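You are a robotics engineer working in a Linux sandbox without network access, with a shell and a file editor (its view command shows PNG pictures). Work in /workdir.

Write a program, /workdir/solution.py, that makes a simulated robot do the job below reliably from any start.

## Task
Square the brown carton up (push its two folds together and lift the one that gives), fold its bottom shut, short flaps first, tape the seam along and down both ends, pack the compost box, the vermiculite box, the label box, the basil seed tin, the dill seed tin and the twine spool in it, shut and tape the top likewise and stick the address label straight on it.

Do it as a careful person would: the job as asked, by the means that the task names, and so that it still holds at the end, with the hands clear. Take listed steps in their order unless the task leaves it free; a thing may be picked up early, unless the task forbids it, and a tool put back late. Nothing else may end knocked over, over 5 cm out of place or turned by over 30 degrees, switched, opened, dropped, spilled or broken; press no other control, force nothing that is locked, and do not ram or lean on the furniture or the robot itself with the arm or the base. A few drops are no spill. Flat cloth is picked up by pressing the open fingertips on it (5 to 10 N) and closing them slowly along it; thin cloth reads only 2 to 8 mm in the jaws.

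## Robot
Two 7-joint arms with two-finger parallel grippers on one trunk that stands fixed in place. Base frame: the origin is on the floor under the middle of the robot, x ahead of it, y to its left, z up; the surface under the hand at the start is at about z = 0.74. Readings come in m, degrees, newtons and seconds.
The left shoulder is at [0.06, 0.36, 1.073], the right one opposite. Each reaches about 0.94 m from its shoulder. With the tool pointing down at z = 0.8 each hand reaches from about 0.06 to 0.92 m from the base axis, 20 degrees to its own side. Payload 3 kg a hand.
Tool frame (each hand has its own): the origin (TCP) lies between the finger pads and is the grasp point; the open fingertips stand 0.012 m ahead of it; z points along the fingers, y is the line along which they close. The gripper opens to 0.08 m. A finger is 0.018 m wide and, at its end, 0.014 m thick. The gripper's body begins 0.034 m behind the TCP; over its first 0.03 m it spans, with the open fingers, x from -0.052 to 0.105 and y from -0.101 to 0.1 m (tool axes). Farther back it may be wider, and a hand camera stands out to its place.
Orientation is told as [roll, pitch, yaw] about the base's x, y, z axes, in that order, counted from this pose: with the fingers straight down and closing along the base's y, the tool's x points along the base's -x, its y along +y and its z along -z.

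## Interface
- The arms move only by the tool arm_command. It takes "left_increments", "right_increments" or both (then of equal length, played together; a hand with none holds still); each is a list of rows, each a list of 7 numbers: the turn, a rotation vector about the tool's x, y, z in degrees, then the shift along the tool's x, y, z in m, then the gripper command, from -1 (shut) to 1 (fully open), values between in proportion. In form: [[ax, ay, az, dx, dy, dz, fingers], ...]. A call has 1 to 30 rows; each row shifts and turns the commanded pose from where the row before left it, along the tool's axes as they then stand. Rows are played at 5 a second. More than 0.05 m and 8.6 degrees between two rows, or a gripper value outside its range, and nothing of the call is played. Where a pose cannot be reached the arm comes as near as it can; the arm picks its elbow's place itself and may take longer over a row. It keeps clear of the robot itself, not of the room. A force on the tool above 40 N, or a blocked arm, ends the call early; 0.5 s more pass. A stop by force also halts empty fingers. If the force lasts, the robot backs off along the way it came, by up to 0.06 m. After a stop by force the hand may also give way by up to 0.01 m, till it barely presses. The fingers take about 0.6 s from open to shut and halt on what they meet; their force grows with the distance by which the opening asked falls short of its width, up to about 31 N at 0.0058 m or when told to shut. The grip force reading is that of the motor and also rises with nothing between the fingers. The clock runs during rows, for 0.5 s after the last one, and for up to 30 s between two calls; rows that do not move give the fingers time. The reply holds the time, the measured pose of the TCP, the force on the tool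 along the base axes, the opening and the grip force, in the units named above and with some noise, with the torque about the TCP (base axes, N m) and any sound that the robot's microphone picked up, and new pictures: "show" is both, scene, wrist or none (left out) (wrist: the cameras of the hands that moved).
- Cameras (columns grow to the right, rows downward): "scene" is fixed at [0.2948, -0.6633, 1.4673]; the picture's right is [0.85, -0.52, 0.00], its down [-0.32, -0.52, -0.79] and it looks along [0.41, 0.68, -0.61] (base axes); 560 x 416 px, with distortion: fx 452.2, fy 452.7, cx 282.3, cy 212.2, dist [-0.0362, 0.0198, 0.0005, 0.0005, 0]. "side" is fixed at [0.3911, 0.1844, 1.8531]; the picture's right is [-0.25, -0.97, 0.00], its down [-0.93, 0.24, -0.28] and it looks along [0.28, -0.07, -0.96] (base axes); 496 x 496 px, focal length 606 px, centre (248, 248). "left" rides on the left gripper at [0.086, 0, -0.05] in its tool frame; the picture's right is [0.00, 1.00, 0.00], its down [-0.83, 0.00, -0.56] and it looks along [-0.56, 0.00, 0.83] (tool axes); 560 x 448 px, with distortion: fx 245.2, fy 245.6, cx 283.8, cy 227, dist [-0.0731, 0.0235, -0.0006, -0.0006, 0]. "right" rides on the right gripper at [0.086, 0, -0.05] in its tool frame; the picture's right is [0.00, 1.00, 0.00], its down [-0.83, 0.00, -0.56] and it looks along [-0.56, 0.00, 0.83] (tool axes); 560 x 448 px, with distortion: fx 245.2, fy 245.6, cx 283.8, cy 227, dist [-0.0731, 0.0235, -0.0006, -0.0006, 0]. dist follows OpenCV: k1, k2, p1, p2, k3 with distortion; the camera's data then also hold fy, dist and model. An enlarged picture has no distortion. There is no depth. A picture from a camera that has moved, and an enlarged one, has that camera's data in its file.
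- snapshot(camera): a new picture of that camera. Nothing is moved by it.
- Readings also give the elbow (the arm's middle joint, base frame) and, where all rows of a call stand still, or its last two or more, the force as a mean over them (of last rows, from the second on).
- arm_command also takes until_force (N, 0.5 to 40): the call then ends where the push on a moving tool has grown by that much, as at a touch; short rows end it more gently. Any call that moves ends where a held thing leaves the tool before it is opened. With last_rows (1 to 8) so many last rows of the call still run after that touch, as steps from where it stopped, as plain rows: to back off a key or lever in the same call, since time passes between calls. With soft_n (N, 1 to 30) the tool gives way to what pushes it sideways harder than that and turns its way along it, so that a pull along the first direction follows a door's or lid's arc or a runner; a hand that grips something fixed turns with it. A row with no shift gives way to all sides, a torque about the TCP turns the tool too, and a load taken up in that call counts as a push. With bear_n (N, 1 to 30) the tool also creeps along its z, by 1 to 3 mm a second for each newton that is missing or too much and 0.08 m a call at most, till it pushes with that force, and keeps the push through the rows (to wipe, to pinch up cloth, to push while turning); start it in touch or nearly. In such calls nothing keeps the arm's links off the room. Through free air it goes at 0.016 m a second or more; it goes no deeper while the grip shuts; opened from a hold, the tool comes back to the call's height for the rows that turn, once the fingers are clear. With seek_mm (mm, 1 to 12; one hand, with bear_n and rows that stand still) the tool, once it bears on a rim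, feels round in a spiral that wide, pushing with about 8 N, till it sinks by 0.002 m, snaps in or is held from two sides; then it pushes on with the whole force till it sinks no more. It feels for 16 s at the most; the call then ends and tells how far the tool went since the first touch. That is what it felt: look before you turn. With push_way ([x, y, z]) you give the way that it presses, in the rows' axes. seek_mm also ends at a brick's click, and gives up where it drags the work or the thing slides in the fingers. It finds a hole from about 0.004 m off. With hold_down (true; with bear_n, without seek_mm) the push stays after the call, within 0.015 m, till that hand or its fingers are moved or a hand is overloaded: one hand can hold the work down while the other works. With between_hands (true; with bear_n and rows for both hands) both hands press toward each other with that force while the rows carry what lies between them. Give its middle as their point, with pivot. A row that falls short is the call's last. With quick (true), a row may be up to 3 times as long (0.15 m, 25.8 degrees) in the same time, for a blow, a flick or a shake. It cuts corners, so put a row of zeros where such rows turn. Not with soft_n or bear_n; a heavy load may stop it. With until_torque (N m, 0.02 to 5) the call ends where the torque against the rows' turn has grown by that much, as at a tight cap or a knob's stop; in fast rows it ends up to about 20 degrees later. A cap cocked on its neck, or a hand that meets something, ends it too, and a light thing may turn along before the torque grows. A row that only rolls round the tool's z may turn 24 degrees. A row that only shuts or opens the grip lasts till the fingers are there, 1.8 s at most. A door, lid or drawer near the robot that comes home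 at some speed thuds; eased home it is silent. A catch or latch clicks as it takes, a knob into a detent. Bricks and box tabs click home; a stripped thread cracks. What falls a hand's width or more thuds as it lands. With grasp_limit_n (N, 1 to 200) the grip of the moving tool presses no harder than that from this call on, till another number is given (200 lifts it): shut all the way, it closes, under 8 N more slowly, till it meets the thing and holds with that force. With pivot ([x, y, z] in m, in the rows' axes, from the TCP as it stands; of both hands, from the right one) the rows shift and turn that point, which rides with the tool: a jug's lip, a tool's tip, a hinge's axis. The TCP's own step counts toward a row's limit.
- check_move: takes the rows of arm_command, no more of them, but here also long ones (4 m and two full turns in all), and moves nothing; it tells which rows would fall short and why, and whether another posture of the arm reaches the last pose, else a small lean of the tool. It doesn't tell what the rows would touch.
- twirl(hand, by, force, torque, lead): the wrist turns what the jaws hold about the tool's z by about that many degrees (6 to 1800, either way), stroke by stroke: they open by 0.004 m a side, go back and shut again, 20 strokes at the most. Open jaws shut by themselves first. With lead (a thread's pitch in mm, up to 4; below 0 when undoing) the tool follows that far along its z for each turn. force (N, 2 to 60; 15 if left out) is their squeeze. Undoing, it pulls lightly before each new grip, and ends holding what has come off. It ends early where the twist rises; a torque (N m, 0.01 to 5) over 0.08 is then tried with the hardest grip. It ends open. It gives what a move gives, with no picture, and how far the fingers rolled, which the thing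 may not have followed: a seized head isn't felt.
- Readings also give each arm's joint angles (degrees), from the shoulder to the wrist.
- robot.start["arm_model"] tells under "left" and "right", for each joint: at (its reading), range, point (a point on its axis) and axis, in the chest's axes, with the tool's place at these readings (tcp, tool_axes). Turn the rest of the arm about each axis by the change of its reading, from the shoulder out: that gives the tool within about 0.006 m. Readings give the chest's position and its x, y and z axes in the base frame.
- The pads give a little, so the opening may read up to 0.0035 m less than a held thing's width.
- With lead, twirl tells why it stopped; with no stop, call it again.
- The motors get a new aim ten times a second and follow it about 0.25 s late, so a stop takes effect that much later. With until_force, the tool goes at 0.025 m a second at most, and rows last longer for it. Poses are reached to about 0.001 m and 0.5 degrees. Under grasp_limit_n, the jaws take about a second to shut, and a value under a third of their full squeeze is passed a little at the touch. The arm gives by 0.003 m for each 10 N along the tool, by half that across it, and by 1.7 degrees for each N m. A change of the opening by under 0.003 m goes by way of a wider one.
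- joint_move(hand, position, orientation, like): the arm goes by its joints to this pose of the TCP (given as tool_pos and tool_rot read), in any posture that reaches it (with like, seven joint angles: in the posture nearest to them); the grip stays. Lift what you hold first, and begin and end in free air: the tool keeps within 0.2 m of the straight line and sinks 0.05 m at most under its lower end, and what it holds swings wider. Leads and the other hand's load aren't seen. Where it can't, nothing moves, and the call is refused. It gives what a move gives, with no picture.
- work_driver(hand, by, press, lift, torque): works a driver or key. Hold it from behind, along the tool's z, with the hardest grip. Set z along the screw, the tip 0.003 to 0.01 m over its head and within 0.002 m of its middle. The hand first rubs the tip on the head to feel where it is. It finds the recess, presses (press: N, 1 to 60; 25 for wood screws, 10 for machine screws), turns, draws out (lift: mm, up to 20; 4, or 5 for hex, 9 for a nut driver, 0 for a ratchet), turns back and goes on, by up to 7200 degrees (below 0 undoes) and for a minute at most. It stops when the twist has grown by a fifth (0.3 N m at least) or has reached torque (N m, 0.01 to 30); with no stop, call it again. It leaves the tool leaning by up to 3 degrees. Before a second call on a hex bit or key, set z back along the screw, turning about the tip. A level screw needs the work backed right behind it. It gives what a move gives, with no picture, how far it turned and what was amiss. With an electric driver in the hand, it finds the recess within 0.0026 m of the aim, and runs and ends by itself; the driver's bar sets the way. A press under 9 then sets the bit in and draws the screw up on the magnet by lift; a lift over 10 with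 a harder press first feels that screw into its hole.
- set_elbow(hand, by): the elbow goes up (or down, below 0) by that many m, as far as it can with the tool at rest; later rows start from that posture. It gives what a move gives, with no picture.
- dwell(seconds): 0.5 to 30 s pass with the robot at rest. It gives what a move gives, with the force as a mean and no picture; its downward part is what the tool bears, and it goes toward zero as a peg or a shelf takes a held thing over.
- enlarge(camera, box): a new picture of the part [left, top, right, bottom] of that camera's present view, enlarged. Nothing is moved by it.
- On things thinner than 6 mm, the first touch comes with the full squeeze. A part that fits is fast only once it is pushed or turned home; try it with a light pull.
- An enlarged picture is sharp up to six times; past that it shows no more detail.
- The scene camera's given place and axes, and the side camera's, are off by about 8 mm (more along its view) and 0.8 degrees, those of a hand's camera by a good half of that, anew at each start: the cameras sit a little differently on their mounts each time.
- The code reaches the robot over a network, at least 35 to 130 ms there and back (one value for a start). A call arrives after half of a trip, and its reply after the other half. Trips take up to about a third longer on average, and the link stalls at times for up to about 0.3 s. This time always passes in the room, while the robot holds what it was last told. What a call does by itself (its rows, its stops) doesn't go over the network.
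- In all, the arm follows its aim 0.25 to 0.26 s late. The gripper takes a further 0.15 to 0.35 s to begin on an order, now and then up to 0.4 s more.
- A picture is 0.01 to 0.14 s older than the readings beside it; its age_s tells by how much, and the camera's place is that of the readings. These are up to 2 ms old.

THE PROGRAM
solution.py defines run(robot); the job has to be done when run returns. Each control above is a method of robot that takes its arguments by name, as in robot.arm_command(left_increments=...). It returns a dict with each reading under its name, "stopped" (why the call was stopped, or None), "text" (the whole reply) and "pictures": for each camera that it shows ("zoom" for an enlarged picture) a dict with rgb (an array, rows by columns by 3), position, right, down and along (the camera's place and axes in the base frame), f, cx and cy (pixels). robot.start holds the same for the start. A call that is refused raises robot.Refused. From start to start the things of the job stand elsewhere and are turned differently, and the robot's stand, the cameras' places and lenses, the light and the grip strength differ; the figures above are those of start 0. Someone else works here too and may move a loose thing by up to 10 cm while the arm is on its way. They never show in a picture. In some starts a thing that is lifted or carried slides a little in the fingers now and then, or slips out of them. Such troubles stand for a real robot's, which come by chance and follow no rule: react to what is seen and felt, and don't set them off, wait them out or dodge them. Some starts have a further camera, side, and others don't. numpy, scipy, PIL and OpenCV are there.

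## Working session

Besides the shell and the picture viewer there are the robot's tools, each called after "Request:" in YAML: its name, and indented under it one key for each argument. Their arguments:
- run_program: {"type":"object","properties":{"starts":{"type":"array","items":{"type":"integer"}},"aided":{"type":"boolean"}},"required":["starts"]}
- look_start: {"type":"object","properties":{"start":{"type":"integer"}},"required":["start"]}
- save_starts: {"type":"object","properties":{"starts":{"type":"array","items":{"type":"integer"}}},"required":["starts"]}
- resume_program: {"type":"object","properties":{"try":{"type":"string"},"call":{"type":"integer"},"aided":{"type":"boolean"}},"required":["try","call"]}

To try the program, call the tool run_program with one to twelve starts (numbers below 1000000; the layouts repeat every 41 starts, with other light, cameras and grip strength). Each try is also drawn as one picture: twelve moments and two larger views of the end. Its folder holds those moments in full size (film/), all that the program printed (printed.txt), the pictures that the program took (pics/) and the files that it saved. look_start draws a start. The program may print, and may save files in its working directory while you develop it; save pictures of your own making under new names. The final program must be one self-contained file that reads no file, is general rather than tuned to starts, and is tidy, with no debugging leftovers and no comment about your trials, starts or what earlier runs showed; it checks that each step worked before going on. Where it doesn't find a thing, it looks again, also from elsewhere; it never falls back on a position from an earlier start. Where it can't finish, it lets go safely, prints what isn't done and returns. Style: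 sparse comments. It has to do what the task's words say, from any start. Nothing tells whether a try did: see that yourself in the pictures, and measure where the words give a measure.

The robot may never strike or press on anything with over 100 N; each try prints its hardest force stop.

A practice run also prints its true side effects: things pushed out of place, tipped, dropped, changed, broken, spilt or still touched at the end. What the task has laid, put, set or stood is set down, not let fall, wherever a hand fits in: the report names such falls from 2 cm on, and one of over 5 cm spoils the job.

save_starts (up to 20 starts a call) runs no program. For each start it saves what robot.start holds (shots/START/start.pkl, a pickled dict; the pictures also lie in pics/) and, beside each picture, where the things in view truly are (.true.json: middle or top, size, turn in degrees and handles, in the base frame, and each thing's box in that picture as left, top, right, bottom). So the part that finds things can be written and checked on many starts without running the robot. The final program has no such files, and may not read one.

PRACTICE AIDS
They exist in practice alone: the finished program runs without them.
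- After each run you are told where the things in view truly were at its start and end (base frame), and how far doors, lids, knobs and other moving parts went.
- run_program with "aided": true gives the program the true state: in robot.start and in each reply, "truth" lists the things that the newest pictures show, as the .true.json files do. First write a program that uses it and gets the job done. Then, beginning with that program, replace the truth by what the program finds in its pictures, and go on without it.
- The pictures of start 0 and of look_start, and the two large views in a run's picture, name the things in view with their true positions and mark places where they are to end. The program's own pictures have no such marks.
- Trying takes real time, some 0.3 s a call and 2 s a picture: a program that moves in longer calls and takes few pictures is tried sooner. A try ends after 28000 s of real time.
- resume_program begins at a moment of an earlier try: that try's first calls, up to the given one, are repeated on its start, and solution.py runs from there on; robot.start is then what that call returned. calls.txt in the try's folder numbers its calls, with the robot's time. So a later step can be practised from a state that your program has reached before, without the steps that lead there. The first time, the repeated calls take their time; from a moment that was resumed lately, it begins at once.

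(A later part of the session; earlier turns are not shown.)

```bash
cd /workdir; cat src/e_plan.py; cat src/d_things.py
```

```text
# ---------------------------------------------------------------- finding room

# Where both arms work well on the standing carton, and the table space that they need there and for squaring.
STANDS = [vec(x, y, -55) for x, y in ((0.46, -0.035), (0.452, -0.03), (0.445, -0.025))]
UPRIGHT_YAW = -58  # folding the top flaps turns the carton back by a few degrees
STAND_ZONE = vec((-0.21, -0.19, 0), (0.285, -0.19, 0), (0.285, 0.1, 0), (0.23, 0.16, 0), (-0.21, 0.16, 0))
SQUARE_ZONE = vec(*[(x, k * y, 0) for x, y in ((-0.335, 0.04), (-0.25, 0.128), (0.22, 0.128), (0.3, 0.04)) for k in (1, -1)])
PEEL_ZONE = block(-0.225, -0.125, -0.032, 0.032, 0, 0)
ARMS_ZONE = block(0, 0.76, -0.8, 0.8, 0, 0)

Grasp = namedtuple('Grasp', 'spot bearing pitch width opening cant', defaults=[0])
GUN_GRIP, GUN_PITCH = 0.18, 25
GUN_AXES = vec((-cos(GUN_PITCH), 0, -sin(GUN_PITCH)), (0, -1, 0), (-sin(GUN_PITCH), 0, cos(GUN_PITCH)))
GUN_GRASP = Grasp(vec(GUN_GRIP - TIP * sin(GUN_PITCH), -0.034, 0.032 - TIP * cos(GUN_PITCH)) - GUN_MIDDLE,
                  180, GUN_PITCH, 0.023, 0.06)
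GUN_REGRIP = 0.045
OVERTURNED_GRASP = Grasp(level(GUN_GRASP.spot * (1, -1, 1) + GUN_REGRIP * X, 0.013), 180, GUN_PITCH + 3.5, 0.023, 0.06)
GUN_HUB = vec(0.1036, -0.06, 0.053) - GUN_MIDDLE
LEAFLET_GRASPS = [Grasp(vec(0, 0.0408, 0.243), b, pitch, 0.002, 0.07, -29.3 * cos(b)) for b in (0, 180) for pitch in (0, 20)]


def facing(d):
    """Gives each hand the one of the two opposite directions that lies on its side."""
    d = d if d[1] + 0.3 * d[0] > 0 else -d
    return {'left': d, 'right': -d}


def apart(a, b):
    """The gap between two convex polygons, below zero if they overlap."""
    return -min(depths(a, b).max(0).min(), depths(b, a).max(0).min())


def hand_points(gap):
    fingers = [(x, k * (gap / 2 + y * thick), z) for x in (-0.009, 0, 0.009) for k in (1, -1) for y in (0, 1)
               for z, thick in ((TIP, 0.014), (0, 0.018), (-0.011, 0.022), (-0.022, 0.026))]
    body = [(k * x, y, z) for y in np.linspace(-0.102, 0.102, 15) for k in (1, -1)
            for x, z in ((0.02, -0.034), (0.03, -0.06), (0.03, -0.105))]
    camera = [(x, y, z) for y in (-0.016, 0, 0.016) for x, z in
              ((-0.052, -0.042), (-0.052, -0.078), (0.05, -0.05), (0.075, -0.04), (0.097, -0.048), (0.109, -0.067))]
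    wrist = [(r * cos(a), r * sin(a), z) for a in range(0, 360, 30) for r, z in ((0.06, -0.13), (0.08, -0.19), (0.11, -0.23))]
    return np.array(fingers + body + camera + wrist)


def walls(things, place=None):
    return [ConvexHull(placed(body, t.pose if place is None else place)).equations for t in things for body in t.bodies()]


def room(pose, obstacles):
    points = pose[0] + hand_points(pose[2]) @ pose[1].T
    gaps = [(points @ planes[:, :3].T + planes[:, 3]).max(1).min() for planes in obstacles]
    return min(gaps + [4 * (points[:, 2].min() - TABLE)])


def hand_pose(place, grasp):
    d = heading(grasp.bearing)
    R = turn(Z, place[2]) @ tipping(place) @ turn(d, grasp.cant) @ frame(-Z * cos(grasp.pitch) + d * sin(grasp.pitch), d)
    return placed(grasp.spot, place) - TIP * R[:, 2], R, grasp.opening


def good_grasps(good, packing):
    """For packing, a box is taken aslant near one end, so that it reaches down to the carton's floor."""
    length, width, height = good.size
    ways = [(b, width) for b in (range(0, 360, 30) if good.period == 0 else (0, 180))]
    if not packing and good.period and length < 0.072:
        ways += [(90, length), (270, length)]
    holds = [good.hold] if packing else [(0, pitch, min(0.02, height - 0.009)) for pitch in (0, 14, 28)]
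    return [Grasp((height - depth) * Z - back * heading(b), b, pitch, w, min(OPEN, w + slack))
            for b, w in ways for back, pitch, depth in holds for slack in (0.022, 0.013)]


def gun_grasps(gun):
    """Where the gun is propped up, the hand may be less tilted than it: the jaws then turn the handle straight."""
    grasp = OVERTURNED_GRASP if gun.overturned else GUN_GRASP
    return [grasp._replace(cant=cant) for cant in (range(-30, 31, 5) if propped(gun.pose) else (0,))]


def touches_on(spot, gap):
    return [Grasp(spot, b, pitch, gap, gap) for b in range(0, 360, 30) for pitch in (0, 14, 28)]


def best_grasp(place, grasps, obstacles, hands=HANDS, least=6):
    best = (-np.inf, None)
    for grasp in grasps:
        pose = hand_pose(place, grasp)
        free = min(room(pose, obstacles), room(shifted(pose, 0.06 * Z), obstacles))
        for hand in hands if free > 0.004 else ():
            (q, margin), (_, above) = (natural(hand, pose[0] + up * Z, pose[1]) for up in (0, 0.07))
            if min(margin, above) > least and twisted(q[None])[0] < 45 / least:
                score = (min(margin, above, 24) / 12 + min(free, 0.016) / 0.008 + 20 * (grasp.opening - grasp.width)
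                         - grasp.pitch / 50 - abs(grasp.cant) / 8 - abs(q[6] + 60) / 300 - abs(q[4]) / 100
                         - 2 * dist(pose[0][:2], SHOULDER[hand][:2]))
                best = max(best, (score, (hand, grasp)), key=lambda b: b[0])
    return best[1]


def flat_touches(start, goal):
    """Where the fingertips lie on the flat carton to slide it: about its middle, in reach and clear of the other arm."""
    left = 0 if facing(heading(goal[2]))['left'] @ heading(goal[2]) > 0 else 180
    for off in (0, 0.025, -0.025, 0.045, -0.045):
        spots = {(h, b): 0.12 * heading(b) + vec(off, 0.055 * SIDE[h] * cos(start[2]) ** 5, 0.0115)
                 for h, b in zip(HANDS, (left, 180 - left))}
        reach = {h: dist(placed(spot, start)[:2], SHOULDER[h][:2]) for (h, _), spot in spots.items()}
        if max(reach.values()) < 0.775:
            break
    return {h: Grasp(spot, b, -10 * (0.42 < reach[h] < 0.62), 0.06, 0.06) for (h, b), spot in spots.items()}


def moved(thing, pose, shift=0.012, spin=8):
    return dist(thing.pose[:2], pose[:2]) > shift or thing.period > 0 and abs(wrap(thing.pose[2] - pose[2])) > spin


def drag_path(start, goal, lag):
    spin = wrap(goal[2] - start[2])
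    return [vec(*(start[:2] + (goal[:2] - start[:2]) * t), start[2] + spin * t ** lag) for t in np.linspace(0, 1, 13)]


def plan_work(flat, loose, stuck, fixed, table):
    """Picks the places for squaring and for standing the carton that have the fewest things in the way."""
    loose, stuck, fixed = ([t.footprint() for t in things] for things in (loose, stuck, fixed))

    def stuck_in(zones):
        return sum(min(apart(zone, shape) for zone in zones) < 0.015 for shape in stuck)

    def cost(zones):
        gaps = [min(apart(zone, shape) for zone in zones) for shape in fixed + loose]
        return (sum(300 * max(0, 0.015 - gap) for gap in gaps[:len(fixed)])
                + sum(gap < 0.015 for gap in gaps[len(fixed):]))

    stand = next((s for s in STANDS if min(apart(ground(STAND_ZONE, s), f) for f in fixed) > 0.01), STANDS[-1])
    outline, plans = flat.parts[1], []
    for x, y, yaw, flip, lag in itertools.product((0.43, 0.47, 0.52), (-0.07, -0.02, 0.03), (-60, -75, -90), (0, 180), (0.6, 1, 2)):
        goal = vec(x, y, yaw + flip)
        spin = abs(wrap(goal[2] - flat.pose[2]))
        left_end = facing(heading(goal[2]))['left'] @ turn(Z, goal[2] - flat.pose[2])
        if spin < 105 and left_end[1] > -0.1 and depth_in(table, flat.footprint(goal)).min() > 0:
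            path = drag_path(flat.pose, goal, lag)
            swept, needed = [ground(outline, p) for p in path[2::2]], [ground(SQUARE_ZONE, goal), ground(STAND_ZONE, stand)]
            cramp = sum(max(0, 0.4 - dist((goal + 0.2 * d - SHOULDER[h])[:2])) for h, d in facing(heading(yaw)).items())
            effort = spin / 200 + dist(goal[:2], stand[:2]) * 3 + abs(lag - 1) / 20 + 200 * cramp
            plans.append((cost(swept + needed) + 5 * stuck_in(swept) + effort, goal, lag, swept, needed))
    if not plans:
        raise Failed('there is no room to square the carton')
    return (stand, *min(plans, key=lambda p: p[0])[1:])


# ---------------------------------------------------------------- the things of the job

# Colours: ranges of log(red/green), log(blue/green) and log(green) over the table's.
BROWN = ((0.17, 0.55), (-0.32, 0.03), (-1.2, 0.4))
YELLOW = ((0.1, 0.42), (-1.2, -0.28), (-0.6, 0.8))
WHITE = ((0.0, 0.24), (0.07, 0.33), (0.2, 1.2))
GREEN = ((-0.9, -0.1), (-0.5, 0.05), (-0.9, 0.5))
BLUE = ((-0.7, 0.03), (0.3, 1.3), (-0.9, 0.4))
RED = ((0.6, 1.8), (-0.08, 0.4), (-1.5, 0.2))
CREAM = ((0.06, 0.22), (-0.01, 0.14), (-0.3, 0.6))


class Good(Thing):
    """The slot is its place in the carton; the hold is how far off its middle, how slanted and how deep it is gripped."""

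    def __init__(self, name, colour, size, slot, hold, round_=False):
        super().__init__(name, colour, [], 0)
        length, width, height = size
        if round_:
            lying = drum(0, width / 2, width / 2, -height / 2, height / 2)[:, [0, 2, 1]]
            self.ways = [(drum(0, 0, width / 2, 0, height), 0, hold), (lying, 180, (0, 0, 0.012))]
        else:
            self.ways = [(slab(*size), 180, hold), (slab(length, height, width), 180, hold),
                         (slab(width, height, length), 180, (0, 0, 0.012))]
        self.slot = slot
        self.lay(self.ways[0])

    def lay(self, way):
        part, self.period, self.hold = way
        self.parts, self.face, self.size = [part], [part], np.ptp(part, axis=0)

    def contrast(self, view):
        return cv2.morphologyEx(view.busy, cv2.MORPH_CLOSE, np.ones((5, 5)))


class Flat(Thing):
    """The flat carton; its x runs from the fold that stays down to the fold that gives."""

    def __init__(self):
        profile = ((-1, 0), (-1, 0.007), (-0.17, 0.0128), (1, 0.0128), (1, 0.0053), (0.17, 0))
        parts = [np.array([(x * length, k * width, z) for x, z in profile for k in (1, -1)])
                 for length, width in ((0.181, 0.0505), (0.1775, 0.1263))]
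        super().__init__('flat carton', BROWN, parts, 180, face=[slab(0.356, 0.252, 0.012)], sided=True)

    def telling(self, views):
        """Darkness where the slits between the upper layer's flaps should be."""
        points = np.array([[(x, k * y, 0.011) for x in np.arange(-0.038, -0.022, 0.001)]
                           for y in np.arange(0.062, 0.12, 0.008) for k in (1, -1)])
        found = [view.sample(view.tone[..., 2], placed(points, self.pose)) for view in views]
        dark = np.concatenate([(np.median(light, 1) - light.min(1))[seen.all(1)] for light, seen in found])
        return dark.sum() / (len(dark) + 3)


class Label(Thing):
    """The label on its feeder; its x runs from the overhanging end to the far one."""

    def __init__(self):
        super().__init__('address label', WHITE, [block(-0.057, 0.057, -0.038, 0.038, 0.075, 0.075)], 180, sided=True)

    def bodies(self):
        return [block(-0.035, 0.088, -0.06, 0.06, 0, 0.076), block(-0.057, 0, -0.038, 0.038, 0, 0.076)]

    def telling(self, views):
        """The feeder goes on beyond the label's far end, so no table shows there."""
        points = placed(grid(0.064, 0.08, -0.045, 0.045, 0.07), self.pose)
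        found = [view.sample(view.empty, points) for view in views]
        empty = np.concatenate([bare[seen] for bare, seen in found])
        return -empty.sum() / (len(empty) + 3)

    def contrast(self, view):
        light = cv2.morphologyEx(view.tone[..., 2], cv2.MORPH_CLOSE, np.ones((5, 5)))
        return 0.4 * np.maximum(light, -0.3)


HALF_LENGTH, HALF_WIDTH, HALF_HEIGHT = 0.1085, 0.0785, 0.0545
CARD, FLAP = 0.0035, 0.075
LONG_HINGE, SHORT_HINGE = 0.051, 0.047
ON_FLAPS = LONG_HINGE + FLAP


class Carton(Thing):
    """The opened carton; after the yaw its pose holds its skew and the angles of the upper flaps (90: shut)."""

    def __init__(self):
        super().__init__('carton', BROWN, None, 180, face=[slab(0.217, 0.157, 0.005)])
        self.middle, self.bottom = HALF_WIDTH, ON_FLAPS

    def expect(self, place, yaw, middle, short=0, long=0):
        """The height of its middle tells how it stands: on its side, on its top flaps or on its bottom."""
        self.middle = middle
        self.pose = vec(place[0], place[1], yaw, 0, short, short, long, long)

    def shape(self, pose):
        skew = math.tan(math.radians(pose[3]))
        if self.middle == HALF_WIDTH:
            parts = [block(-0.105, 0.105, -self.bottom, ON_FLAPS, 0, 0.157),
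                     block(-0.1085, 0.1085, 0.004 - self.bottom, 0.122, CARD, 0.1535)]
            return [p @ vec((1, 0, 0), (0, 1, 0), (sin(pose[3]), 0, cos(pose[3]))) for p in parts]
        rim = self.middle + LONG_HINGE - 0.0015
        parts = [block(-0.105, 0.105, -0.0785, 0.0785, 0, rim), block(-0.1085, 0.1085, -0.075, 0.075, 0.004, rim - 0.003)]
        for out, angle, reach, span, z in zip((-X, X, -Y, Y), pose[4:], (0.1065, 0.1065, 0.0765, 0.0765),
                                              (0.072, 0.072, 0.1025, 0.1025), rim - vec(0.004, 0.004, 0, 0)):
            axes = vec(cos(angle) * Z - sin(angle) * out, np.cross(Z, out), sin(angle) * Z + cos(angle) * out)
            parts.append(reach * out + z * Z + block(0, FLAP + 0.001, -span, span, 0, CARD) @ axes)
        return [p @ vec((1, 0, 0), (skew, 1, 0), (0, 0, 1)) for p in parts]


GUN_MIDDLE = vec(0.139, -0.0515, 0)  # from the roller, whose x runs toward the handle's end


class Gun(Thing):
    """The tape gun, which lies on its side plate unless it is overturned."""

    ways, may_lean = (False, True), True

    def __init__(self):
        super().__init__('tape gun', RED, [], 360)
        self.lay(False)

    def lay(self, overturned):
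        handle, roll, roller, hub, plate, guide = (self.mirrored(part - GUN_MIDDLE, overturned) for part in (
            block(0.1615, 0.292, -0.0452, -0.0228, 0.0155, 0.0425), drum(0.1036, -0.06, 0.055, 0.005, 0.053),
            drum(0, 0, 0.0117, 0.004, 0.054),
            block(0.085, 0.125, -0.092, -0.07, 0.005, 0.008) if overturned else drum(0.1036, -0.06, 0.036, 0.05, 0.053),
            block(0.012, 0.168, -0.06, 0, 0, 0.01),
            np.vstack([drum(0.012, -0.02, 0.01, 0.004, 0.054), drum(0.07, -0.08, 0.01, 0.004, 0.054)])))
        self.parts, self.face, self.veils, self.overturned = [handle, roll, roller], [handle, hub], [plate, guide], overturned
        self.slack = 0.0025 * (1 + overturned)

    @staticmethod
    def mirrored(points, overturned):
        return points @ vec((1, 0, -0.06), (0, -1, 0), (0, 0, -1)) + 0.0565 * Z if overturned else points


def make_things():
    easel = [np.array([(x, y, z) for x in (-0.211, 0.211) for y, z in profile]) for profile in
             (((-0.0965, 0), (0.052, 0.265), (0.054, 0.264)), ((-0.0965, 0), (0.098, 0), (0.01, 0.19)))]
    leaflet = Thing('leaflet', CREAM, easel, 180, face=[slab(0.42, 0.19, 0.005)], sided=True)
    leaflet.slack = 0.008
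    goods = [Good('compost box', BROWN, (0.078, 0.052, 0.04), (-0.05, -0.018), (0.022, 27, 0.009)),
             Good('vermiculite box', YELLOW, (0.07, 0.045, 0.036), (0.05, -0.022), (0.02, 33, 0.009)),
             Good('label box', WHITE, (0.098, 0.028, 0.02), (-0.05, 0.031), (0.041, 28, 0.008)),
             Good('basil seed tin', GREEN, (0.045, 0.045, 0.025), (-0.04, -0.018), (0, 0, 0.013), True),
             Good('dill seed tin', BLUE, (0.045, 0.045, 0.025), (0.016, -0.022), (0, 0, 0.013), True),
             Good('twine spool', BROWN, (0.042, 0.042, 0.04), (0.05, 0.025), (0, 0, 0.007), True)]
    return Flat(), Gun(), Label(), leaflet, goods
```

```bash
cd /workdir; awk 'NR>=225 && NR<=262' runs/062_start227/calls.txt | cut -c1-170 | tr '\n' ';'; echo; ls runs/062_start227/pics | grep png | awk -F_ '$1>=225 && $1<=300' | tr '\n' ' '; cat tools/pf.py; ls runs/062_start227; cat runs/062_start227/pics/299_right.json | head -40
```

```text
225 440.1 s snapshot;226 441.1 s arm_command;227 444.4 s arm_command;228 445.6 s arm_command;229 448.4 s arm_command;230 448.4 s snapshot;231 449.3 s arm_command;232 452.7 s arm_command;233 453.9 s arm_command;234 456.7 s arm_command;235 456.7 s snapshot;236 457.6 s arm_command;237 461.1 s arm_command;238 462.3 s arm_command;239 465.1 s arm_command;240 465.2 s snapshot;241 466.0 s arm_command;242 469.5 s arm_command;243 470.6 s arm_command;244 471.4 s arm_command;245 473.1 s arm_command;246 474.9 s arm_command;247 480.6 s arm_command;248 482.1 s joint_move;249 485.2 s arm_command;250 485.3 s snapshot;251 485.4 s snapshot;252 486.7 s joint_move;253 489.7 s arm_command;254 491.8 s joint_move;255 495.4 s arm_command;256 495.4 s snapshot;257 499.3 s arm_command;258 499.3 s snapshot;259 500.2 s arm_command;260 503.7 s arm_command;261 504.9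 s arm_command;262 507.7 s arm_command;
236_right.png 243_left.png 244_right.png 250_right.png 253_right.png 258_right.png 263_right.png 269_right.png 274_right.png 279_right.png 290_left.png 291_right.png 296_right.png 299_right.png """pf.py RUN cols scale name.. : pictures from pics/ by file name prefix"""
import sys,glob,cv2,numpy as np
d=glob.glob(f'/workdir/runs/{sys.argv[1]}')[0]+'/pics/'; cols,sc=int(sys.argv[2]),float(sys.argv[3]); ims=[]
for a in sys.argv[4:]:
    f=glob.glob(d+a+'_*.png')[0]; im=cv2.resize(cv2.imread(f),None,fx=sc,fy=sc,interpolation=cv2.INTER_AREA); cv2.putText(im,f.split('/')[-1][:-4],(4,16),0,.5,(0,255,255),1); ims.append(im)
H,W=ims[0].shape[:2]; S=np.zeros((H*-(-len(ims)//cols),W*cols,3),np.uint8)
for k,i in enumerate(ims): S[k//cols*H:k//cols*H+H,k%cols*W:k%cols*W+W]=i
cv2.imwrite('/workdir/tmp/a.png',S)
calls.txt
film
film.png
pics
printed.txt
solution.py
{"position": [0.581, -0.5124, 0.9358], "right": [0.9807, 0.1958, 0.0007], "down": [0.1947, -0.9757, 0.1006], "along": [0.0203, -0.0985, -0.9949], "f": 245.2, "cx": 283.8, "cy": 227.0, "fy": 245.6, "dist": [-0.0731, 0.0235, -0.0006, -0.0006, 0], "model": "radial", "age_s": 0.027}
```

```bash
cd /workdir; cat src/c_see.py
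```

```text
# ---------------------------------------------------------------- seeing

CELL = 0.004
BARE = 0.075


def block(x0, x1, y0, y1, z0, z1):
    return np.array([(x, y, z) for x in (x0, x1) for y in (y0, y1) for z in (z0, z1)])


def slab(length, width, height):
    return block(-length / 2, length / 2, -width / 2, width / 2, 0, height)


def drum(x, y, r, z0, z1):
    return np.array([(x + r * cos(a), y + r * sin(a), z) for a in range(0, 360, 15) for z in (z0, z1)])


def hull(points):
    return cv2.convexHull(np.ascontiguousarray(points[:, :2], np.float32), returnPoints=False)[:, 0]


def depths(polygon, points):
    inward = unit(np.roll(polygon, -1, 0) - polygon)[:, ::-1] * (-1, 1)
    return points[:, :2] @ inward.T - (polygon * inward).sum(1)


def depth_in(polygon, points):
    """How far the points lie inside a convex counter-clockwise polygon (below zero: outside)."""
    return depths(polygon, points).min(1)


def propped(pose):
    """The pose of a thing that lies tilted against another goes on after the yaw with roll, pitch and lift (mm)."""
    return len(pose) == 6


def tipping(pose):
    return turn(Y, pose[4]) @ turn(X, pose[3]) if propped(pose) else np.eye(3)


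def placed(points, pose):
    if propped(pose):
        points = points @ tipping(pose).T + pose[5] / 1000 * Z
    c, s = cos(pose[2]), sin(pose[2])
    return points @ vec((c, s, 0), (-s, c, 0), (0, 0, 1)) + (pose[0], pose[1], TABLE)


def ground(points, pose):
    points = placed(points, pose)[:, :2]
    return points[hull(points)]


class Thing:
    """Convex parts on the table; the pose is x, y, yaw and any shape values."""

    slack, fallen, may_lean = 0.0025, False, False

    def __init__(self, name, colour, parts, period, face=None, veils=(), sided=False):
        self.name, self.colour, self.parts, self.period, self.sided = name, colour, parts, period, sided
        self.face = face or parts[:1]
        self.veils = list(veils)
        self.pose = None

    def shape(self, pose):
        return self.parts

    def contrast(self, view):
        return view.busy

    def telling(self, views):
        """How well the pictures bear out which end is which."""
        return agreement(self, views)[1]

    def centre(self, height=0.0):
        return vec(self.pose[0], self.pose[1], TABLE + height)

    def axis(self):
        return heading(self.pose[2])

    def bodies(self):
        return self.shape(self.pose) + self.veils

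    def footprint(self, pose=None):
        return ground(np.vstack(self.bodies()), self.pose if pose is None else pose)


class View:
    """A hand camera's picture, with colours measured against the bare table.

    The mount holds the camera's own turn and shift errors and the shift of its arm's readings.
    """

    def __init__(self, picture, mount, gap, bare):
        self.eye = vec(*picture['position'])
        self.axes = np.array([picture[k] for k in ('right', 'down', 'along')], float)
        self.focal = vec(picture['f'], picture.get('fy', picture['f']))
        self.middle = vec(picture['cx'], picture['cy'])
        self.lens = picture.get('dist', [0] * 5)
        self.mount = mount
        log = np.log(cv2.GaussianBlur(picture['rgb'].astype(np.float32), (0, 0), 0.7) + 6)
        tone = np.dstack([log[..., 0] - log[..., 1], log[..., 2] - log[..., 1], log[..., 1]])
        self.clear = np.zeros(tone.shape[:2], np.uint8)
        self.clear[3:-3, 3:-3] = 1
        for side in (1, -1):
            finger = np.vstack([block(-0.013, 0.013, gap / 2 - 0.003, gap / 2 + 0.02, -0.005, 0.015),
                                block(-0.02, 0.02, gap / 2 - 0.003, gap / 2 + 0.045, -0.04, -0.02)])
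            outline = self.distort((finger * (1, side, 1) - CAMERA) @ CAMERA_AXES)
            cv2.fillConvexPoly(self.clear, outline[hull(outline)].astype(np.int32), 0)
        values, seen = self.sample(tone, grid(0.22, 0.95, -0.55, 0.55, TABLE, 0.008).reshape(-1, 3))
        values = values[seen]
        if len(values) > 50:
            greenest = np.median(values[values[:, 0] <= np.percentile(values[:, 0], 20)], 0)
            if bare is None or dist(greenest[:2], bare[:2]) < 0.16:
                bare = greenest
                for _ in range(4):
                    alike = np.hypot(*(values - bare)[:, :2].T) < 0.06
                    bare = np.median(values[alike], 0) if alike.any() else bare
        self.bare = bare
        self.tone = (tone - bare).astype(np.float32)
        self.busy = cv2.morphologyEx(np.hypot(self.tone[..., 0], self.tone[..., 1]), cv2.MORPH_CLOSE, np.ones((3, 3)))
        self.empty = (self.busy < 0.06) & (np.abs(self.tone[..., 2] + 0.2) < 0.5)

    def local(self, points, mount=None):
        m = self.mount if mount is None else mount
        p = (points + m[6:] - self.eye) @ self.axes.T
        return p @ vec((1, m[2], -m[1]), (-m[2], 1, m[0]), (m[1], -m[0], 1)) + m[3:6]

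    def distort(self, p):
        x, y = np.clip(p[..., :2] / np.maximum(p[..., 2:], 0.01), -2.5, 2.5).T
        k1, k2, p1, p2, k3 = self.lens
        r2 = x * x + y * y
        gain = 1 + r2 * (k1 + r2 * (k2 + r2 * k3))
        bent = [x * gain + 2 * p1 * x * y + p2 * (r2 + 2 * x * x), y * gain + p1 * (r2 + 2 * y * y) + 2 * p2 * x * y]
        return np.array(bent).T * self.focal + self.middle

    def pixels(self, points, mount=None):
        return self.distort(self.local(points, mount))

    def sample(self, image, points):
        """The image's values where the points show, and which of them are in view."""
        h, w = self.clear.shape
        at = np.clip(self.pixels(points).round(), 0, (w - 1, h - 1)).astype(int)
        return image[at[..., 1], at[..., 0]], self.clear[at[..., 1], at[..., 0]] > 0

    def likeness(self, colour):
        low, high = vec(*colour).T
        return ((self.tone > low) & (self.tone < high)).all(-1)

    def outline(self, thing, pose):
        """Points on the thing's silhouette, as weights on its corners, with outward pixel normals."""
        parts = thing.shape(pose)
        solids = [placed(p, pose) for p in parts + thing.veils]
        local = [self.local(s) for s in solids]
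        flat = [p[:, :2] / np.maximum(p[:, 2:], 0.01) for p in local]
        rings = [hull(f) for f in flat]
        corners = np.vstack(solids[:len(parts)])
        weights, tangents, first = [], [], 0
        for k, part in enumerate(parts):
            for i, j in zip(rings[k], np.roll(rings[k], -1)):
                if min(local[k][i, 2], local[k][j, 2]) < 0.03:
                    continue
                n = int(min(30, 1 + dist(flat[k][i], flat[k][j]) * self.focal[0] / 6))
                share = (np.arange(n) + 0.5) / n
                w = np.zeros((n, len(corners)))
                w[:, first + i], w[:, first + j] = 1 - share, share
                p = self.local(w @ corners)
                free = np.ones(n, bool)
                for other, ring in enumerate(rings):
                    if other != k:
                        free &= depth_in(flat[other][ring], p[:, :2] / p[:, 2:]) < 0.001
                weights.append(w[free])
                tangents += [unit(solids[k][j] - solids[k][i])] * int(free.sum())
            first += len(part)
        if not tangents:
            return np.zeros((0, len(corners))), np.zeros((0, 2)), np.zeros((0, 2))
        weights = np.vstack(weights)
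        at = self.pixels(weights @ corners)
        along = unit(self.pixels(weights @ corners + 0.001 * np.array(tangents)) - at)
        seen = self.sample(self.clear, weights @ corners)[1]
        return weights[seen], at[seen], (along[:, ::-1] * (1, -1))[seen]

    def edges(self, image, at, normal, reach):
        """Offset along each normal to the nearest drop of the image; nan if none, inf if all is bare."""
        t = np.arange(-reach - 4, reach + 3.1, 0.5)
        where = (at[:, None] + normal[:, None] * t[:, None]).T[::-1]
        value = map_coordinates(image, where, order=1, mode='nearest').T
        clear = map_coordinates(self.clear, where, order=0).T > 0
        window = np.lib.stride_tricks.sliding_window_view(value, 15, axis=1)
        drop = (window[..., 7:9] > BARE).all(-1) & (window[..., 9:] <= BARE).all(-1)
        drop &= np.lib.stride_tricks.sliding_window_view(clear, 15, axis=1).all(-1)
        best = np.where(drop, np.abs(t[8:-6] - 1), 1e3).argmin(1)
        rows = np.arange(len(at))
        w = window[rows, best]
        half = (w[:, 1:9].max(1) + w[:, 11:].mean(1)) / 2
        last = 13 - (w[:, 13::-1] >= half[:, None]).argmax(1)
        part = (w[rows, last] - half) / (w[rows, last] - w[rows, last + 1] + 1e-9)
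        offset = t[best + last] + 0.5 * np.clip(part, 0, 1)
        empty = value[:, np.abs(t + 2).argmin()] <= BARE
        return np.where(drop.any(1), offset, np.where(empty, np.inf, np.nan))


def grid(x0, x1, y0, y1, z, step=CELL):
    x, y = np.meshgrid(np.arange(x0, x1, step), np.arange(y0, y1, step))
    return np.dstack([x, y, np.full(x.shape, z)])


def fit(things, views, reaches, mounts=()):
    """Fits the things' poses, and the given camera mounts, to their silhouettes."""
    cuts = np.cumsum([len(t.pose) for t in things] + [9] * len(mounts))[:-1]
    spread = np.concatenate([vec(0.03, 0.03, *[20] * (len(t.pose) - 2)) for t in things]
                            + [np.repeat((0.006, 0.004, 0.001), 3)] * len(mounts))
    prior = np.concatenate([t.pose for t in things] + [np.zeros(9)] * len(mounts))
    x = np.concatenate([t.pose for t in things] + list(mounts))
    index = np.split(np.arange(len(x)), cuts)
    for reach in reaches:
        rows, misses = [np.zeros((0, len(x)))], [[]]
        for view in views:
            own = [index[len(things) + i] for i, m in enumerate(mounts) if m is view.mount]
            for k, thing in enumerate(things):
                weights, at, normal = view.outline(thing, thing.pose)
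                offset = view.edges(thing.contrast(view), at, normal, reach) if len(at) else np.zeros(0)
                ok = np.isfinite(offset)
                slope = np.zeros((ok.sum(), len(x)))
                for i in np.concatenate([index[k]] + own) if ok.any() else ():
                    y = x.copy()
                    y[i] += spread[i] / 100
                    corners = placed(np.vstack(thing.shape(y[index[k]])), y[index[k]])
                    moved = view.pixels(weights[ok] @ corners, y[own[0]] if own else None)
                    slope[:, i] = ((moved - at[ok]) * normal[ok]).sum(1) * 100
                rows.append(slope)
                misses.append(offset[ok])
        slope, miss = np.vstack(rows), np.concatenate(misses)
        step = np.zeros(len(x))
        for width in (reach, reach / 2, reach / 4, reach / 5):
            weighted = slope.T / (1 + ((miss - slope @ step) / width) ** 2)
            step = np.linalg.solve(weighted @ slope + np.eye(len(x)), weighted @ miss + (prior - x) / spread)
        x = x + step * spread
        for thing, i in zip(things, index):
            thing.pose = x[i]
        for mount, i in zip(mounts, index[len(things):]):
            mount[:] = x[i]


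def agreement(thing, views, tolerance=1.5):
    """Share of the telling silhouette points that lie on an edge, and the share of all points."""
    good = telling = total = 0
    for view in views:
        _, at, normal = view.outline(thing, thing.pose)
        if len(at):
            offset = view.edges(thing.contrast(view), at, normal, 8)
            slack = max(tolerance, thing.slack * view.focal[0] / dist(view.eye, thing.centre()))
            good += (np.abs(offset) < slack).sum()
            telling += (~np.isnan(offset)).sum()
            total += len(at)
    return good / max(telling, 8), good / max(total, 8)


def candidates(thing, views, table, near, taken):
    """Poses at which the thing's coloured face fits the pictures, best first."""
    x0, x1, y0, y1 = (0.1, 1.1, -0.8, 0.8) if near is None else np.repeat(near[:2], 2) + 0.36 * vec(-1, 1, -1, 1)
    cells = grid(x0, x1, y0, y1, TABLE + thing.face[0][:, 2].max())
    votes, count = np.zeros((2, *cells.shape[:2]), np.float32)
    for view in views:
        alike, seen = view.sample(view.likeness(thing.colour) - 0.3 * view.empty, cells)
        weight = seen / np.maximum(np.linalg.norm(cells - view.eye, axis=-1), 0.2) ** 2
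        votes += alike * weight
        count += weight
    heat = votes / (count + 0.2)
    heat[depth_in(table, cells.reshape(-1, 3)).reshape(heat.shape) < -0.03] = -0.1
    pixel = lambda points, x, y: ((points[:, :2] - (x, y)) / CELL).round().astype(np.int32)
    for other in taken:
        cv2.fillConvexPoly(heat, pixel(other.footprint(), x0, y0), -0.1)
    size = int(np.abs(np.vstack(thing.face)[:, :2]).max() * 1.42 / CELL) + 5
    scores = []
    yaws = np.arange(0, max(thing.period, 1), 10)
    for yaw in yaws:
        inside = np.zeros((2 * size + 1,) * 2, np.uint8)
        for face in thing.face:
            cv2.fillConvexPoly(inside, pixel(ground(face, (0, 0, yaw)), -size * CELL, -size * CELL), 1)
        rim = cv2.dilate(inside, np.ones((9, 9))) - cv2.dilate(inside, np.ones((3, 3)))
        kernel = inside / inside.sum() - 0.8 * rim / rim.sum()
        scores.append(cv2.filter2D(heat, -1, kernel, borderType=cv2.BORDER_CONSTANT))
    best, which = np.max(scores, 0), np.argmax(scores, 0)
    if near is not None:
        best[np.linalg.norm(cells[..., :2] - near[:2], axis=-1) > 0.2] = 0
    for _ in range(3):
        i, j = np.unravel_index(best.argmax(), best.shape)
        if best[i, j] < 0.12:
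            return
        yield vec(*cells[i, j, :2], yaws[which[i, j]])
        cv2.circle(best, (int(j), int(i)), 8, 0, -1)


def follow(thing, views):
    """Refits a thing that is expected to be about where it was."""
    before = thing.pose
    fit([thing], views, (14, 10, 6, 4, 3))
    sure, share = agreement(thing, views)
    if sure > 0.7 and share > 0.25:
        return True
    thing.pose = before
    return False


def find(thing, views, table, near=None, taken=(), tolerance=1.5):
    before = thing.pose
    for pose in candidates(thing, views, table, near, taken):
        tried = []
        for flip in (0, 180) if thing.sided else (0,):
            thing.pose = pose + (0, 0, flip)
            if before is not None and not thing.sided and thing.period:
                thing.pose = vec(*pose[:2], before[2] + wrap(pose[2] - before[2], thing.period), *before[3:])
            fit([thing], views, (14, 10, 6, 4))
            tried.append((thing.telling(views) if thing.sided else 0, thing.pose))
        thing.pose = max(tried, key=lambda t: t[0])[1]
        sure, share = agreement(thing, views, tolerance)
        if sure > 0.7 and share > 0.3:
            return True
    thing.pose = before
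    return False


def find_fallen(thing, views, table, near, taken):
    """Finds a thing that may have come to lie on any of its sides."""
    before, found = thing.pose[:3], []
    for way in thing.ways:
        thing.lay(way)
        thing.pose = before
        if find(thing, views, table, near, taken):
            found.append((sum(agreement(thing, views)), way, thing.pose))
        for pose in candidates(thing, views, table, near, ()) if thing.may_lean and len(views) > 2 else ():
            for roll, pitch in itertools.product((-30, 30), (-12, 12)):
                thing.pose = vec(*pose, roll, pitch, 25)
                fit([thing], views, (20, 14, 10, 6, 4))
                sure, share = agreement(thing, views)
                if sure > 0.8 and share > 0.4 and dist(thing.pose[3:5]) > 10:
                    found.append((sure + share - 0.1, way, thing.pose))
    _, way, thing.pose = max(found, key=lambda f: f[0], default=(0, thing.ways[0], before))
    thing.lay(way)
    return bool(found)


def coloured(views, points, colour):
    """The share of the points in view that show the colour."""
    found = [view.sample(view.likeness(colour), points) for view in views]
    alike = np.concatenate([like[seen] for like, seen in found])
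    return alike.sum() / (len(alike) + 1)


def bare_cells(views):
    """Points of the table that the pictures show bare."""
    cells = grid(0.1, 1.15, -0.85, 0.85, TABLE, 0.008)
    votes = 0
    for view in views:
        bare, seen = view.sample(view.empty, cells)
        votes = votes + (bare & seen)
    bare = cv2.morphologyEx((votes > 0).astype(np.uint8), cv2.MORPH_OPEN, np.ones((3, 3)))
    _, labels, stats, _ = cv2.connectedComponentsWithStats(bare)
    if len(stats) < 2:
        raise Failed('the table is not in sight')
    return cells[labels == 1 + stats[1:, cv2.CC_STAT_AREA].argmax()]
```

```bash
cd /workdir; python3 tools/pf.py 062_start227 3 0.8 236 243 244 250 253 258; for n in 236_right 244_right 250_right 253_right 258_right 263_right; do cat runs/062_start227/pics/$n.json | cut -c1-150; echo; done; awk 'NR>=195 && NR<=226' runs/062_start227/calls.txt | cut -c1-170 | tr '\n' ';'; ls runs/062_start227/pics | grep png | awk -F_ '$1>=190 && $1<=240' | tr '\n' ' '
```

```text
{"position": [0.525, -0.2758, 1.1611], "right": [-0.1773, 0.9842, -0.001], "down": [0.9579, 0.1728, 0.229], "along": [0.2256, 0.0396, -0.9734], "f": 2

{"position": [0.4589, -0.3212, 1.1949], "right": [-1.0, 0.0021, 0.0005], "down": [0.0018, 0.6933, 0.7207], "along": [0.0011, 0.7207, -0.6933], "f": 24

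{"position": [0.4935, -0.4512, 1.161], "right": [0.1978, 0.9803, 0.0021], "down": [0.9532, -0.1929, 0.2331], "along": [0.2288, -0.0441, -0.9725], "f":

{"position": [0.5814, -0.511, 0.9361], "right": [0.9806, 0.1958, 0.0023], "down": [0.1945, -0.9757, 0.1009], "along": [0.022, -0.0985, -0.9949], "f": 

{"position": [0.5798, -0.5147, 0.9354], "right": [0.9794, 0.2019, 0.0025], "down": [0.2009, -0.9755, 0.0893], "along": [0.0205, -0.087, -0.996], "f": 

{"position": [0.5788, -0.5136, 0.9373], "right": [0.9798, 0.1996, 0.0038], "down": [0.1984, -0.9757, 0.0936], "along": [0.0223, -0.091, -0.9956], "f":

195 388.1 s arm_command;196 389.8 s arm_command;197 392.0 s arm_command;198 392.7 s arm_command;199 395.7 s arm_command;200 395.8 s snapshot;201 399.0 s arm_command;202 400.4 s joint_move;203 402.3 s set_elbow;204 405.6 s joint_move;205 408.1 s arm_command;206 408.2 s snapshot;207 408.3 s snapshot;208 410.4 s joint_move;209 412.2 s joint_move;210 414.5 s arm_command;211 416.0 s joint_move;212 419.6 s arm_command;213 419.6 s snapshot;214 423.4 s arm_command;215 423.4 s snapshot;216 424.3 s arm_command;217 427.8 s arm_command;218 429.0 s arm_command;219 431.8 s arm_command;220 431.9 s snapshot;221 432.7 s arm_command;222 436.1 s arm_command;223 437.2 s arm_command;224 440.0 s arm_command;225 440.1 s snapshot;226 441.1 s arm_command;236_right.png 
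```

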